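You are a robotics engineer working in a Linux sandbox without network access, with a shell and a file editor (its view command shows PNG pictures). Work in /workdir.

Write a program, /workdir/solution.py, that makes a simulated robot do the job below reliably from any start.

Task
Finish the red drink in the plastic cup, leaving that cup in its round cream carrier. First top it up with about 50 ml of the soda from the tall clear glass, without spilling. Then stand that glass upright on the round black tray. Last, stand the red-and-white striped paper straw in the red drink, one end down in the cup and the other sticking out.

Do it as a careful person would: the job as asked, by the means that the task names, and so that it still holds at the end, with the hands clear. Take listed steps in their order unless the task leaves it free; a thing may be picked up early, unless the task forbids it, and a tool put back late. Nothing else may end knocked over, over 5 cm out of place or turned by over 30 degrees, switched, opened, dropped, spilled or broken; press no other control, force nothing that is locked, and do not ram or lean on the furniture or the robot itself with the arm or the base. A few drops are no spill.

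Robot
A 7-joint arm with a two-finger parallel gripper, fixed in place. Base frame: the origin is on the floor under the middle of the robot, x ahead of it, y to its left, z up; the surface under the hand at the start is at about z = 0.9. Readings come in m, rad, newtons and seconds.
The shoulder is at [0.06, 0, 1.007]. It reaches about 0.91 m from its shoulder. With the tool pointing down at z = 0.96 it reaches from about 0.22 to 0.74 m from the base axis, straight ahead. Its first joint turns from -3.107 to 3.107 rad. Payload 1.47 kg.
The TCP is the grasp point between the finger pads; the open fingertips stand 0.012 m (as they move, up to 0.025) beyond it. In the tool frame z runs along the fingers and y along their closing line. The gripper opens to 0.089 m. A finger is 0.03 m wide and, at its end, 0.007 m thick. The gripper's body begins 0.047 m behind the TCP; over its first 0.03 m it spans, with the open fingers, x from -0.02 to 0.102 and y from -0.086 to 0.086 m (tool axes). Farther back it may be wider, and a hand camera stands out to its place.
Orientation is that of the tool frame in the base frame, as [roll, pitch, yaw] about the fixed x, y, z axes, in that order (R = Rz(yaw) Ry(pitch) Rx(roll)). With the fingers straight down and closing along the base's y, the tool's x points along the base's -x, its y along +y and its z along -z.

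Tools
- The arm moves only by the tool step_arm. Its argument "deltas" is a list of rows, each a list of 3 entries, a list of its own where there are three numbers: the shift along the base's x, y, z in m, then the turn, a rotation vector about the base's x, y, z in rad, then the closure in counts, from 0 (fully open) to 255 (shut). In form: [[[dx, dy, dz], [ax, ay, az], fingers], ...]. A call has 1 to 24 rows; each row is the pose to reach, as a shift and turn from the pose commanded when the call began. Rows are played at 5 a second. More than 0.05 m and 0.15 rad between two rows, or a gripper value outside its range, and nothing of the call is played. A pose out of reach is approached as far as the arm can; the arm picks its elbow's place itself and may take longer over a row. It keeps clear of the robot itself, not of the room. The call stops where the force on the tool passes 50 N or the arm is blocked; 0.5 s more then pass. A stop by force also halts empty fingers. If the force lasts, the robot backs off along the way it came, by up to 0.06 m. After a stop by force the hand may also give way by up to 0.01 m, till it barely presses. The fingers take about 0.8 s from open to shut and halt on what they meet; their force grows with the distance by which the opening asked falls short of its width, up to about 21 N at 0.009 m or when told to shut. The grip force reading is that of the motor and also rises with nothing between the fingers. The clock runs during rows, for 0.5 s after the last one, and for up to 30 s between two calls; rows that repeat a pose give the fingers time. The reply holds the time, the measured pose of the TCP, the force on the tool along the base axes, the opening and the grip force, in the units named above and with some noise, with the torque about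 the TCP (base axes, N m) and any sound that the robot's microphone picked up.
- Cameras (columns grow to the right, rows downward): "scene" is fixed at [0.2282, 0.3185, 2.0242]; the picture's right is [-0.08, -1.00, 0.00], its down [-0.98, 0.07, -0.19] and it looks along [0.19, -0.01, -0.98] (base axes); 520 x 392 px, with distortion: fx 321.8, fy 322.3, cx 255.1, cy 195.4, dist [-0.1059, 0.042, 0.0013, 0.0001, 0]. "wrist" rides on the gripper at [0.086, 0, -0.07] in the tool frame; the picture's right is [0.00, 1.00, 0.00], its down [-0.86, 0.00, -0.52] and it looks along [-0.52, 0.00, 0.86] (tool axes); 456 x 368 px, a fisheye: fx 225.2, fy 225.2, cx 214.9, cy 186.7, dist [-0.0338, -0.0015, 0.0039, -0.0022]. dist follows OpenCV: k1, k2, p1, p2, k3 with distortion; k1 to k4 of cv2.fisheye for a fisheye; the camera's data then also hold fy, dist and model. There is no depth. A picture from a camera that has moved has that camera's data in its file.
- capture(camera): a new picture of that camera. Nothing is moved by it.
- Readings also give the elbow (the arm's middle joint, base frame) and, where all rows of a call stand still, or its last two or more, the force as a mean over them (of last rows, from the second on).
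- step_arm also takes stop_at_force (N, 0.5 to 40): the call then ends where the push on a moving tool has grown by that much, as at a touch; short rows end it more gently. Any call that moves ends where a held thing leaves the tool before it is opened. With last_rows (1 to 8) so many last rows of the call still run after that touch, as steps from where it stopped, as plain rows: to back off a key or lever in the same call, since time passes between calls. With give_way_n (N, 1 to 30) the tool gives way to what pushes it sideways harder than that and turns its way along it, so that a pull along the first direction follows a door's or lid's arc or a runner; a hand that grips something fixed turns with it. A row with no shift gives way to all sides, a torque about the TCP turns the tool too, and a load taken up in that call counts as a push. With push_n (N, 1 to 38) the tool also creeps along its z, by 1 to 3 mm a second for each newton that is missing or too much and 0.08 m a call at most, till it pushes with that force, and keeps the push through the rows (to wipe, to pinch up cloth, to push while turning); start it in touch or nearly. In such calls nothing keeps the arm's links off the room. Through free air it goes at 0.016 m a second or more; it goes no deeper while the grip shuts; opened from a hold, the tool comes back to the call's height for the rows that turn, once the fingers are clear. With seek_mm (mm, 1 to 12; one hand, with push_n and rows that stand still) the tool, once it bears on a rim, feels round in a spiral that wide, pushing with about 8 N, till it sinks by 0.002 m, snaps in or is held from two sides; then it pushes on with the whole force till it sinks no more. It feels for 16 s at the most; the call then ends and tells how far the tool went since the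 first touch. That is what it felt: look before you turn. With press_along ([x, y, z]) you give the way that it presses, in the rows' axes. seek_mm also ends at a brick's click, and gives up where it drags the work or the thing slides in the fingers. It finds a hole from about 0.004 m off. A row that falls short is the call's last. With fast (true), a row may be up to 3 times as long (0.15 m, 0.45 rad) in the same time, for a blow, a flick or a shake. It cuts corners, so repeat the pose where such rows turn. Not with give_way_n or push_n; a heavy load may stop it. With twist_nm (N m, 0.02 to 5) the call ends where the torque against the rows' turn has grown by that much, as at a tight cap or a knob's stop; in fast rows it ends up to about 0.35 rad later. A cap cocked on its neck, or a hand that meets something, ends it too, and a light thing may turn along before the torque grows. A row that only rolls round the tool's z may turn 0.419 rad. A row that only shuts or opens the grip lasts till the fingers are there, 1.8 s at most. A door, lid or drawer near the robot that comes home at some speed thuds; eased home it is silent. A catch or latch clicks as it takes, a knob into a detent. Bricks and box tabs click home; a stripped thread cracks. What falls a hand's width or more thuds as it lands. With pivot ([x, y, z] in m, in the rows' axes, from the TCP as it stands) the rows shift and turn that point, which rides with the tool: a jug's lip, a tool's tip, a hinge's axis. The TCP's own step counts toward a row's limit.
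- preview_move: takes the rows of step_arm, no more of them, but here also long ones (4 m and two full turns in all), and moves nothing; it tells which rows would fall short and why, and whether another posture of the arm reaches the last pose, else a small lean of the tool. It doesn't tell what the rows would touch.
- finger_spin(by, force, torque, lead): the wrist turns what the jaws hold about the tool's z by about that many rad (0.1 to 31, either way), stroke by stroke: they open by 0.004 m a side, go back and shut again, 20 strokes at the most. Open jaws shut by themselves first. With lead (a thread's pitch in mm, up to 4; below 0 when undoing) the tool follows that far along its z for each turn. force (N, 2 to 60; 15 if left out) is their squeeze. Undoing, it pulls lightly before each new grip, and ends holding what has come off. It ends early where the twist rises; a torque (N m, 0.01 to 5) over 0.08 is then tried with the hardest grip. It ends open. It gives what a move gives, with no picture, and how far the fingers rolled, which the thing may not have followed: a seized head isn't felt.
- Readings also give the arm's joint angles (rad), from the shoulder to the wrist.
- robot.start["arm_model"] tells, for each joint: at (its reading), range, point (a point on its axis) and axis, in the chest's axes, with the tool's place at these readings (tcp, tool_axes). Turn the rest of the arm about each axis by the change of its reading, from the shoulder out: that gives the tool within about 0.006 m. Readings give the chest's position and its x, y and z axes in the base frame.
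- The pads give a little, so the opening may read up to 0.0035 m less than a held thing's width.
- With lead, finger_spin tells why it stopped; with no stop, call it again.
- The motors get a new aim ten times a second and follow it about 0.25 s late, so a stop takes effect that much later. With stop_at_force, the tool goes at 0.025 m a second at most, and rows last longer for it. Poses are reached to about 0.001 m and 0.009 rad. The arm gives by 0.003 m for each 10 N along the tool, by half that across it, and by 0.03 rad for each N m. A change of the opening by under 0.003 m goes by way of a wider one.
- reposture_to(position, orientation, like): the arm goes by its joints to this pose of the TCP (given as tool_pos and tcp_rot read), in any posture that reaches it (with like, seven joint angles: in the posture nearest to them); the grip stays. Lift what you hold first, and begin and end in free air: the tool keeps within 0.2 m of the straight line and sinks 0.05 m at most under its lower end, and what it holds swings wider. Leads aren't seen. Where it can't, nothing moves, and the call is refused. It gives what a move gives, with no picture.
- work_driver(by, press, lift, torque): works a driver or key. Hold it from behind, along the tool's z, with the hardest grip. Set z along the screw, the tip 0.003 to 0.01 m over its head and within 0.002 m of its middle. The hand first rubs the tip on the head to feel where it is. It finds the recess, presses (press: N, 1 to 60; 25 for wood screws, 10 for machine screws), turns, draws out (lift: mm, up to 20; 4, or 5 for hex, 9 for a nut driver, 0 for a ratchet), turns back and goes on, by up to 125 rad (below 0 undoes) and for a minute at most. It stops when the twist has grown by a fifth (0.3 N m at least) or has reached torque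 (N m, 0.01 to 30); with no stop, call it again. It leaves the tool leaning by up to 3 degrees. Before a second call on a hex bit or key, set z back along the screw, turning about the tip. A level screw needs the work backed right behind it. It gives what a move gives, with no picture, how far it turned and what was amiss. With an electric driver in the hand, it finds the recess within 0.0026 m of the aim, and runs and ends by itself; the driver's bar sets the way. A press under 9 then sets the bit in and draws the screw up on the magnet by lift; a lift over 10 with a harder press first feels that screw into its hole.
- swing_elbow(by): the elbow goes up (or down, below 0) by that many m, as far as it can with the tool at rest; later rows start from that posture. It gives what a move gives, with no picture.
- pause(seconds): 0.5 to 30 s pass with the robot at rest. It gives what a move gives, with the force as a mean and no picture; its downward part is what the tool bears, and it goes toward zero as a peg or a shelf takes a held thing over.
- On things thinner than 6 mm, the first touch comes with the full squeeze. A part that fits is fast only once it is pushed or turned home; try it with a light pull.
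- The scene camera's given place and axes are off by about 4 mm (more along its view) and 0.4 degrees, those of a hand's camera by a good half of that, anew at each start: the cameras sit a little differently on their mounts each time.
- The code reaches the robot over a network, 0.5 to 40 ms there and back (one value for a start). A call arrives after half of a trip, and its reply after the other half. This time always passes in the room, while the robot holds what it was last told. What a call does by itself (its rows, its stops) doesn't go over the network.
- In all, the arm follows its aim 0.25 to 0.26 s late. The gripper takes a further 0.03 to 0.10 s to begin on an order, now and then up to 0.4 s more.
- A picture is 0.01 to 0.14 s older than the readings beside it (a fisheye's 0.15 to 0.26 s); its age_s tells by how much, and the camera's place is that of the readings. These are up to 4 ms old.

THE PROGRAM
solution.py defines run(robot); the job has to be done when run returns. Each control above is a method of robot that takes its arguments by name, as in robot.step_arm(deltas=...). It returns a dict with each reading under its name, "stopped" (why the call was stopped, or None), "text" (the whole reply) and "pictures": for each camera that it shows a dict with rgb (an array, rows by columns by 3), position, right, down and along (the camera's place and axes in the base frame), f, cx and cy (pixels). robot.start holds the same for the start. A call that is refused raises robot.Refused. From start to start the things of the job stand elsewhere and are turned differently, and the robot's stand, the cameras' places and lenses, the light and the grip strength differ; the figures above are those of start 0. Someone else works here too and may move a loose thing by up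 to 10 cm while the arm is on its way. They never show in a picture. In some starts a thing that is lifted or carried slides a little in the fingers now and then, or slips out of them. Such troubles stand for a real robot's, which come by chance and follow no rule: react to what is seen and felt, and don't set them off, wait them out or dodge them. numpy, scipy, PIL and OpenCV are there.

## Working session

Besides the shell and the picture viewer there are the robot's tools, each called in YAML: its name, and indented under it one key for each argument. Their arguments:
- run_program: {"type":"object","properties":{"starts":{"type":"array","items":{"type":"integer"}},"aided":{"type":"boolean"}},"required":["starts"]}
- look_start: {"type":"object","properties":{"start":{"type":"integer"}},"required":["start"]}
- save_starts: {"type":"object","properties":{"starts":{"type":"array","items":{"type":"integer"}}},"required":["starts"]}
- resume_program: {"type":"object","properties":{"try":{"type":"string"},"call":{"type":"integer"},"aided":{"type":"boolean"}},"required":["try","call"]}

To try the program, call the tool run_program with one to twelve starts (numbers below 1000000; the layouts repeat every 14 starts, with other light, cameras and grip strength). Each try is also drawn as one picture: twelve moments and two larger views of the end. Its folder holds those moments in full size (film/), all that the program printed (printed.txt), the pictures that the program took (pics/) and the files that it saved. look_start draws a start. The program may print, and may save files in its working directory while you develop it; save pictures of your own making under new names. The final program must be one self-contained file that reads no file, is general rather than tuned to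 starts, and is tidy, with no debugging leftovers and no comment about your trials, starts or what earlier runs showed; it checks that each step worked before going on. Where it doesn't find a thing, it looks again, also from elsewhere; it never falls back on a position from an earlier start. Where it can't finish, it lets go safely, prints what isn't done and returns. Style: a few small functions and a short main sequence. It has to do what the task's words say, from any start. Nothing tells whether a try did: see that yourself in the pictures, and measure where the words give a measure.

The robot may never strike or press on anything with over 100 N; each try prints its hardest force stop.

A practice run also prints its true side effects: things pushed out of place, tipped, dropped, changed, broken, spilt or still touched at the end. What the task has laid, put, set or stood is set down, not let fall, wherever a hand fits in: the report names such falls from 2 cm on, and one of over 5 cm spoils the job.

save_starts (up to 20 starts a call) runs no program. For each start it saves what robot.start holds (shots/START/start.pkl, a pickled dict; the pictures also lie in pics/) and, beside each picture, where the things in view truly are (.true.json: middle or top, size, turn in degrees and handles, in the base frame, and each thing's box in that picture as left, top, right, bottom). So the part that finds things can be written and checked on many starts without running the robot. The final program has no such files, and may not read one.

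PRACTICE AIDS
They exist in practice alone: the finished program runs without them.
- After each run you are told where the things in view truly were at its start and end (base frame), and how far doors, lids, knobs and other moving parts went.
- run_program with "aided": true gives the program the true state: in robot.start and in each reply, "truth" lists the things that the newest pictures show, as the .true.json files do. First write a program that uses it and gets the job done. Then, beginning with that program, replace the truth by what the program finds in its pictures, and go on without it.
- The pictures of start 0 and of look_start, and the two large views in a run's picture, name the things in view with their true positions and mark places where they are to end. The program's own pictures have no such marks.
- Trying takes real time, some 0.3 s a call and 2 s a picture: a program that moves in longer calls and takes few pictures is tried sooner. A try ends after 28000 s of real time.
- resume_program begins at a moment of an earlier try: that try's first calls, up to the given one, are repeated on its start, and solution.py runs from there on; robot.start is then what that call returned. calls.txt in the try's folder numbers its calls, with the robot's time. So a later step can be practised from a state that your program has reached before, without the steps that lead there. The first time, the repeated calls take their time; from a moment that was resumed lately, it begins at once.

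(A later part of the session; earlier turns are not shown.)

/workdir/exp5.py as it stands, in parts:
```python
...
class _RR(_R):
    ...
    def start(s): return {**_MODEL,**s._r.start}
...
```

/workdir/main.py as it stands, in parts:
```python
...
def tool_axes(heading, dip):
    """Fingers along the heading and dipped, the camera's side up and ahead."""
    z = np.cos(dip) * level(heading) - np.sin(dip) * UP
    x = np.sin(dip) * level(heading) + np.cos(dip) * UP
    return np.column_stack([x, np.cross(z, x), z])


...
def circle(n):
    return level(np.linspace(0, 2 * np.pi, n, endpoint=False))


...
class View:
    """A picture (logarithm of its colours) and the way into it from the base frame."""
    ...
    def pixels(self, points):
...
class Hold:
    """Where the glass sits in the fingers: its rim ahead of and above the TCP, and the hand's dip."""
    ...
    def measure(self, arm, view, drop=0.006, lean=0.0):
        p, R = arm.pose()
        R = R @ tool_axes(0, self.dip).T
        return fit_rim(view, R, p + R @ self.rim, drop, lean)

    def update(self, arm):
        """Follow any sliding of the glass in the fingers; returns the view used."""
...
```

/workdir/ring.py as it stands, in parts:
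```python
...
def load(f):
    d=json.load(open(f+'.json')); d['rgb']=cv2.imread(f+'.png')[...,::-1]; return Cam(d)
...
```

run_program:
  starts: [112,113,114,115,116,117,118,119,120,121,122,123]

```text
start 112: the program ran to its end; ended at 1139 s after 302 calls; force stops 0; side effects: none; picture: runs/024_start112/film.png
truly, at the start (base frame, m): tall glass middle [0.546, 0.437, 0.975], turned -32.0 degrees; red cup middle [0.709, 0.204, 0.911], turned -44.0 degrees; tray top [0.235, 0.618, 0.905], turned 147.0 degrees; paper straw middle [0.443, 0.25, 0.903], turned 166.0 degrees
truly, at the end (base frame, m): tall glass middle [0.238, 0.616, 0.979], turned -4.0 degrees; red cup middle [0.709, 0.204, 0.911], turned -44.0 degrees; tray top [0.234, 0.618, 0.904], turned 147.0 degrees; paper straw middle [0.682, 0.2, 0.947], turned 8.0 degrees; lane one cup carrier middle [0.708, 0.205, 0.836], slid to 0.587 (shut 0.0, open 0.587)
truly, parts that move: lane one cup carrier slides from 0 (shut) to 587 (open) mm: 587 at the start, 587 to 587 on the way, 587 at the end
top_up: the glass has not come up with the hand
about 47 ml of soda poured
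straw_to_cup: the straw is not in the fingers
done

start 113: the program ran to its end; ended at 1130 s after 266 calls; force stops 0; side effects: none; picture: runs/024_start113/film.png
truly, at the start (base frame, m): tall glass middle [0.585, 0.463, 0.975], turned -157.0 degrees; red cup middle [0.709, 0.204, 0.911], turned -44.0 degrees; tray top [0.355, 0.666, 0.904], turned -47.0 degrees; paper straw middle [0.241, 0.356, 0.903], turned -27.0 degrees
truly, at the end (base frame, m): tall glass middle [0.363, 0.657, 0.979], turned -142.0 degrees; red cup middle [0.709, 0.204, 0.911], turned -44.0 degrees; tray top [0.355, 0.666, 0.904], turned -47.0 degrees; paper straw middle [0.682, 0.2, 0.947], turned 6.0 degrees; lane one cup carrier middle [0.708, 0.205, 0.836], slid to 0.587 (shut 0.0, open 0.587)
truly, parts that move: lane one cup carrier slides from 0 (shut) to 587 (open) mm: 587 at the start, 587 to 587 on the way, 587 at the end
about 48 ml of soda poured
straw_to_cup: the arm stopped: stopped in row 2: the held thing left the tool; the commanded pose is now the measured one
done

start 114: the program ran to its end; ended at 820 s after 147 calls; force stops 0; side effects: glass is still touched; picture: runs/024_start114/film.png
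truly, at the start (base frame, m): tall glass middle [0.419, 0.393, 0.975], turned 8.0 degrees; red cup middle [0.674, 0.168, 0.911], turned -44.0 degrees; tray top [0.268, 0.659, 0.905], turned 32.0 degrees; paper straw middle [0.253, 0.344, 0.903], turned -46.0 degrees
truly, at the end (base frame, m): tall glass middle [0.551, 0.274, 1.016], turned -21.0 degrees; red cup middle [0.674, 0.168, 0.911], turned -44.0 degrees; tray top [0.268, 0.659, 0.905], turned 32.0 degrees; paper straw middle [0.253, 0.344, 0.903], turned -46.0 degrees; lane one cup carrier middle [0.672, 0.169, 0.836], slid to 0.587 (shut 0.0, open 0.587)
truly, parts that move: lane one cup carrier slides from 0 (shut) to 587 (open) mm: 587 at the start, 587 to 587 on the way, 587 at the end
about 48 ml of soda poured
glass_to_tray: the glass has slid too far in the fingers
let_go: the glass has slid too far in the fingers
let_go: the glass has slid too far in the fingers
let_go: the glass has slid too far in the fingers
let_go: the glass has slid too far in the fingers
not done: stand the glass on the tray; stand the straw in the drink

start 115: the program ran to its end; ended at 1208 s after 237 calls; force stops 0; side effects: none; picture: runs/024_start115/film.png
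truly, at the start (base frame, m): tall glass middle [0.71, 0.459, 0.975], turned -79.0 degrees; red cup middle [0.709, 0.133, 0.911], turned -44.0 degrees; tray top [0.255, 0.582, 0.905], turned 37.0 degrees; paper straw middle [0.502, 0.248, 0.903], turned 128.0 degrees
truly, at the end (base frame, m): tall glass middle [0.249, 0.576, 0.98], turned -36.0 degrees; red cup middle [0.709, 0.133, 0.911], turned -44.0 degrees; tray top [0.255, 0.582, 0.905], turned 37.0 degrees; paper straw middle [0.683, 0.134, 0.948], turned 1.0 degrees; lane one cup carrier middle [0.708, 0.134, 0.836], slid to 0.587 (shut 0.0, open 0.587)
truly, parts that move: lane one cup carrier slides from 0 (shut) to 587 (open) mm: 587 at the start, 587 to 587 on the way, 587 at the end
about 50 ml of soda poured
done

start 116: the program ran to its end; ended at 1417 s after 383 calls; force stops 0; side effects: none; picture: runs/024_start116/film.png
truly, at the start (base frame, m): tall glass middle [0.45, -0.096, 0.975], turned 94.0 degrees; red cup middle [0.545, -0.408, 0.911], turned -89.0 degrees; tray top [0.502, 0.219, 0.904], turned -83.0 degrees; paper straw middle [0.325, -0.093, 0.903], turned -128.0 degrees
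truly, at the end (base frame, m): tall glass middle [0.503, 0.212, 0.979], turned 128.0 degrees; red cup middle [0.545, -0.408, 0.911], turned -89.0 degrees; tray top [0.502, 0.219, 0.904], turned -83.0 degrees; paper straw middle [0.663, -0.415, 0.808], turned 139.0 degrees; round tray middle [0.502, 0.219, 0.912], turned -83.0 degrees
truly, parts that move: lane one cup carrier slides from 0 (shut) to 587 (open) mm: 587 at the start, 587 to 587 on the way, 587 at the end
about 47 ml of soda poured
straw_to_cup: the arm stopped: stopped in row 18: the held thing left the tool; the commanded pose is now the measured one
straw_to_cup: the straw is nowhere to be seen
straw_to_cup: the straw is nowhere to be seen
straw_to_cup: the straw is nowhere to be seen
not done: stand the straw in the drink

start 117: the program ran to its end; ended at 992 s after 226 calls; force stops 0; side effects: none; picture: runs/024_start117/film.png
truly, at the start (base frame, m): tall glass middle [0.525, -0.122, 0.975], turned 9.0 degrees; red cup middle [0.545, -0.408, 0.911], turned -89.0 degrees; tray top [0.379, 0.229, 0.904], turned -93.0 degrees; paper straw middle [0.311, -0.178, 0.903], turned 46.0 degrees; lane one key middle [0.209, -0.406, 0.844], slid to -0.0 (shut 0.0, open 0.004)
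truly, at the end (base frame, m): tall glass middle [0.384, 0.227, 0.979], turned 59.0 degrees; red cup middle [0.545, -0.408, 0.911], turned -89.0 degrees; tray top [0.379, 0.229, 0.904], turned -93.0 degrees; paper straw middle [0.532, -0.385, 0.948], turned 130.0 degrees; lane one cup carrier middle [0.545, -0.406, 0.836], slid to 0.587 (shut 0.0, open 0.587)
truly, parts that move: lane one key slides from 0 (shut) to 4 (open) mm: -0 at the start, -0 to -0 on the way, -0 at the end; lane one cup carrier slides from 0 (shut) to 587 (open) mm: 587 at the start, 587 to 587 on the way, 587 at the end
about 52 ml of soda poured
done

start 118: the program ran to its end; ended at 1110 s after 227 calls; force stops 0; side effects: none; picture: runs/024_start118/film.png
truly, at the start (base frame, m): tall glass middle [0.729, 0.415, 0.975], turned 23.0 degrees; red cup middle [0.744, 0.098, 0.911], turned -44.0 degrees; tray top [0.447, 0.498, 0.904], turned -44.0 degrees; paper straw middle [0.345, 0.129, 0.903], turned 125.0 degrees
truly, at the end (base frame, m): tall glass middle [0.456, 0.506, 0.979], turned 44.0 degrees; red cup middle [0.744, 0.098, 0.911], turned -44.0 degrees; tray top [0.447, 0.498, 0.904], turned -44.0 degrees; paper straw middle [0.718, 0.104, 0.948], turned -11.0 degrees; lane one cup carrier middle [0.743, 0.099, 0.836], slid to 0.587 (shut 0.0, open 0.587)
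truly, parts that move: lane one cup carrier slides from 0 (shut) to 587 (open) mm: 587 at the start, 587 to 587 on the way, 587 at the end
about 50 ml of soda poured
done

start 119: the program ran to its end; ended at 1169 s after 230 calls; force stops 0; side effects: none; picture: runs/024_start119/film.png
truly, at the start (base frame, m): tall glass middle [0.595, 0.217, 0.975], turned 1.0 degrees; red cup middle [0.744, 0.098, 0.911], turned -44.0 degrees; tray top [0.295, 0.575, 0.905], turned 49.0 degrees; paper straw middle [0.41, 0.243, 0.903], turned -29.0 degrees
truly, at the end (base frame, m): tall glass middle [0.279, 0.563, 0.98], turned 46.0 degrees; red cup middle [0.744, 0.098, 0.911], turned -44.0 degrees; tray top [0.295, 0.575, 0.905], turned 49.0 degrees; paper straw middle [0.719, 0.103, 0.947], turned 165.0 degrees; lane one cup carrier middle [0.743, 0.099, 0.836], slid to 0.587 (shut 0.0, open 0.587)
truly, parts that move: lane one cup carrier slides from 0 (shut) to 587 (open) mm: 587 at the start, 587 to 587 on the way, 587 at the end
about 50 ml of soda poured
done

start 120: the program ran to its end; ended at 1183 s after 252 calls; force stops 0; side effects: none; picture: runs/024_start120/film.png
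truly, at the start (base frame, m): tall glass middle [0.484, 0.383, 0.975], turned 143.0 degrees; red cup middle [0.709, 0.133, 0.911], turned -44.0 degrees; tray top [0.21, 0.561, 0.905], turned -136.0 degrees; paper straw middle [0.358, 0.316, 0.903], turned 14.0 degrees
truly, at the end (base frame, m): tall glass middle [0.2, 0.568, 0.98], turned 178.0 degrees; red cup middle [0.709, 0.133, 0.911], turned -44.0 degrees; tray top [0.21, 0.561, 0.905], turned -136.0 degrees; paper straw middle [0.683, 0.134, 0.948], turned -180.0 degrees; lane one cup carrier middle [0.708, 0.134, 0.836], slid to 0.587 (shut 0.0, open 0.587)
truly, parts that move: lane one cup carrier slides from 0 (shut) to 587 (open) mm: 587 at the start, 587 to 587 on the way, 587 at the end
about 45 ml of soda poured
straw_to_cup: the straw has been moved
done

start 121: the program ran to its end; ended at 1060 s after 251 calls; force stops 0; side effects: none; picture: runs/024_start121/film.png
truly, at the start (base frame, m): tall glass middle [0.462, 0.392, 0.975], turned 141.0 degrees; red cup middle [0.709, 0.133, 0.911], turned -44.0 degrees; tray top [0.113, 0.47, 0.904], turned -135.0 degrees; paper straw middle [0.332, 0.262, 0.903], turned 67.0 degrees
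truly, at the end (base frame, m): tall glass middle [0.119, 0.467, 0.979], turned -178.0 degrees; red cup middle [0.709, 0.133, 0.911], turned -44.0 degrees; tray top [0.113, 0.47, 0.904], turned -135.0 degrees; paper straw middle [0.682, 0.133, 0.948], turned -1.0 degrees; lane one cup carrier middle [0.708, 0.134, 0.836], slid to 0.587 (shut 0.0, open 0.587)
truly, parts that move: lane one cup carrier slides from 0 (shut) to 587 (open) mm: 587 at the start, 587 to 587 on the way, 587 at the end
about 53 ml of soda poured
straw_to_cup: the straw has been moved
done

start 122: the program ran to its end; ended at 1041 s after 222 calls; force stops 0; side effects: none; picture: runs/024_start122/film.png
truly, at the start (base frame, m): tall glass middle [0.411, -0.268, 0.975], turned 163.0 degrees; red cup middle [0.545, -0.458, 0.911], turned -89.0 degrees; tray top [0.675, 0.162, 0.905], turned 160.0 degrees; paper straw middle [0.292, -0.11, 0.903], turned 59.0 degrees; round tray middle [0.675, 0.162, 0.913], turned 160.0 degrees
truly, at the end (base frame, m): tall glass middle [0.675, 0.167, 0.979], turned -141.0 degrees; red cup middle [0.545, -0.458, 0.911], turned -89.0 degrees; tray top [0.675, 0.162, 0.904], turned 160.0 degrees; paper straw middle [0.532, -0.435, 0.948], turned 126.0 degrees; lane one cup carrier middle [0.545, -0.456, 0.836], slid to 0.587 (shut 0.0, open 0.587)
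truly, parts that move: lane one cup carrier slides from 0 (shut) to 587 (open) mm: 587 at the start, 587 to 587 on the way, 587 at the end; lane one key slides from 0 (shut) to 4 (open) mm: -0 at the start, -0 to -0 on the way, -0 at the end
about 45 ml of soda poured
done

start 123: the program ran to its end; ended at 1083 s after 284 calls; force stops 0; side effects: none; picture: runs/024_start123/film.png
truly, at the start (base frame, m): tall glass middle [0.666, 0.385, 0.975], turned 16.0 degrees; red cup middle [0.708, 0.134, 0.911], turned 157.0 degrees; tray top [0.136, 0.447, 0.904], turned 130.0 degrees; paper straw middle [0.327, 0.198, 0.903], turned 95.0 degrees; round tray middle [0.136, 0.447, 0.912], turned 130.0 degrees
truly, at the end (base frame, m): tall glass middle [0.136, 0.453, 0.979], turned 79.0 degrees; red cup middle [0.708, 0.134, 0.911], turned 157.0 degrees; tray top [0.136, 0.447, 0.904], turned 130.0 degrees; paper straw middle [0.681, 0.135, 0.948], turned 2.0 degrees; lane one cup carrier middle [0.708, 0.134, 0.836], slid to 0.587 (shut 0.0, open 0.587)
truly, parts that move: lane one cup carrier slides from 0 (shut) to 587 (open) mm: 587 at the start, 587 to 587 on the way, 587 at the end
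top_up: the glass has slid too far in the fingers
about 44 ml of soda poured
straw_to_cup: the straw has been moved
done
```

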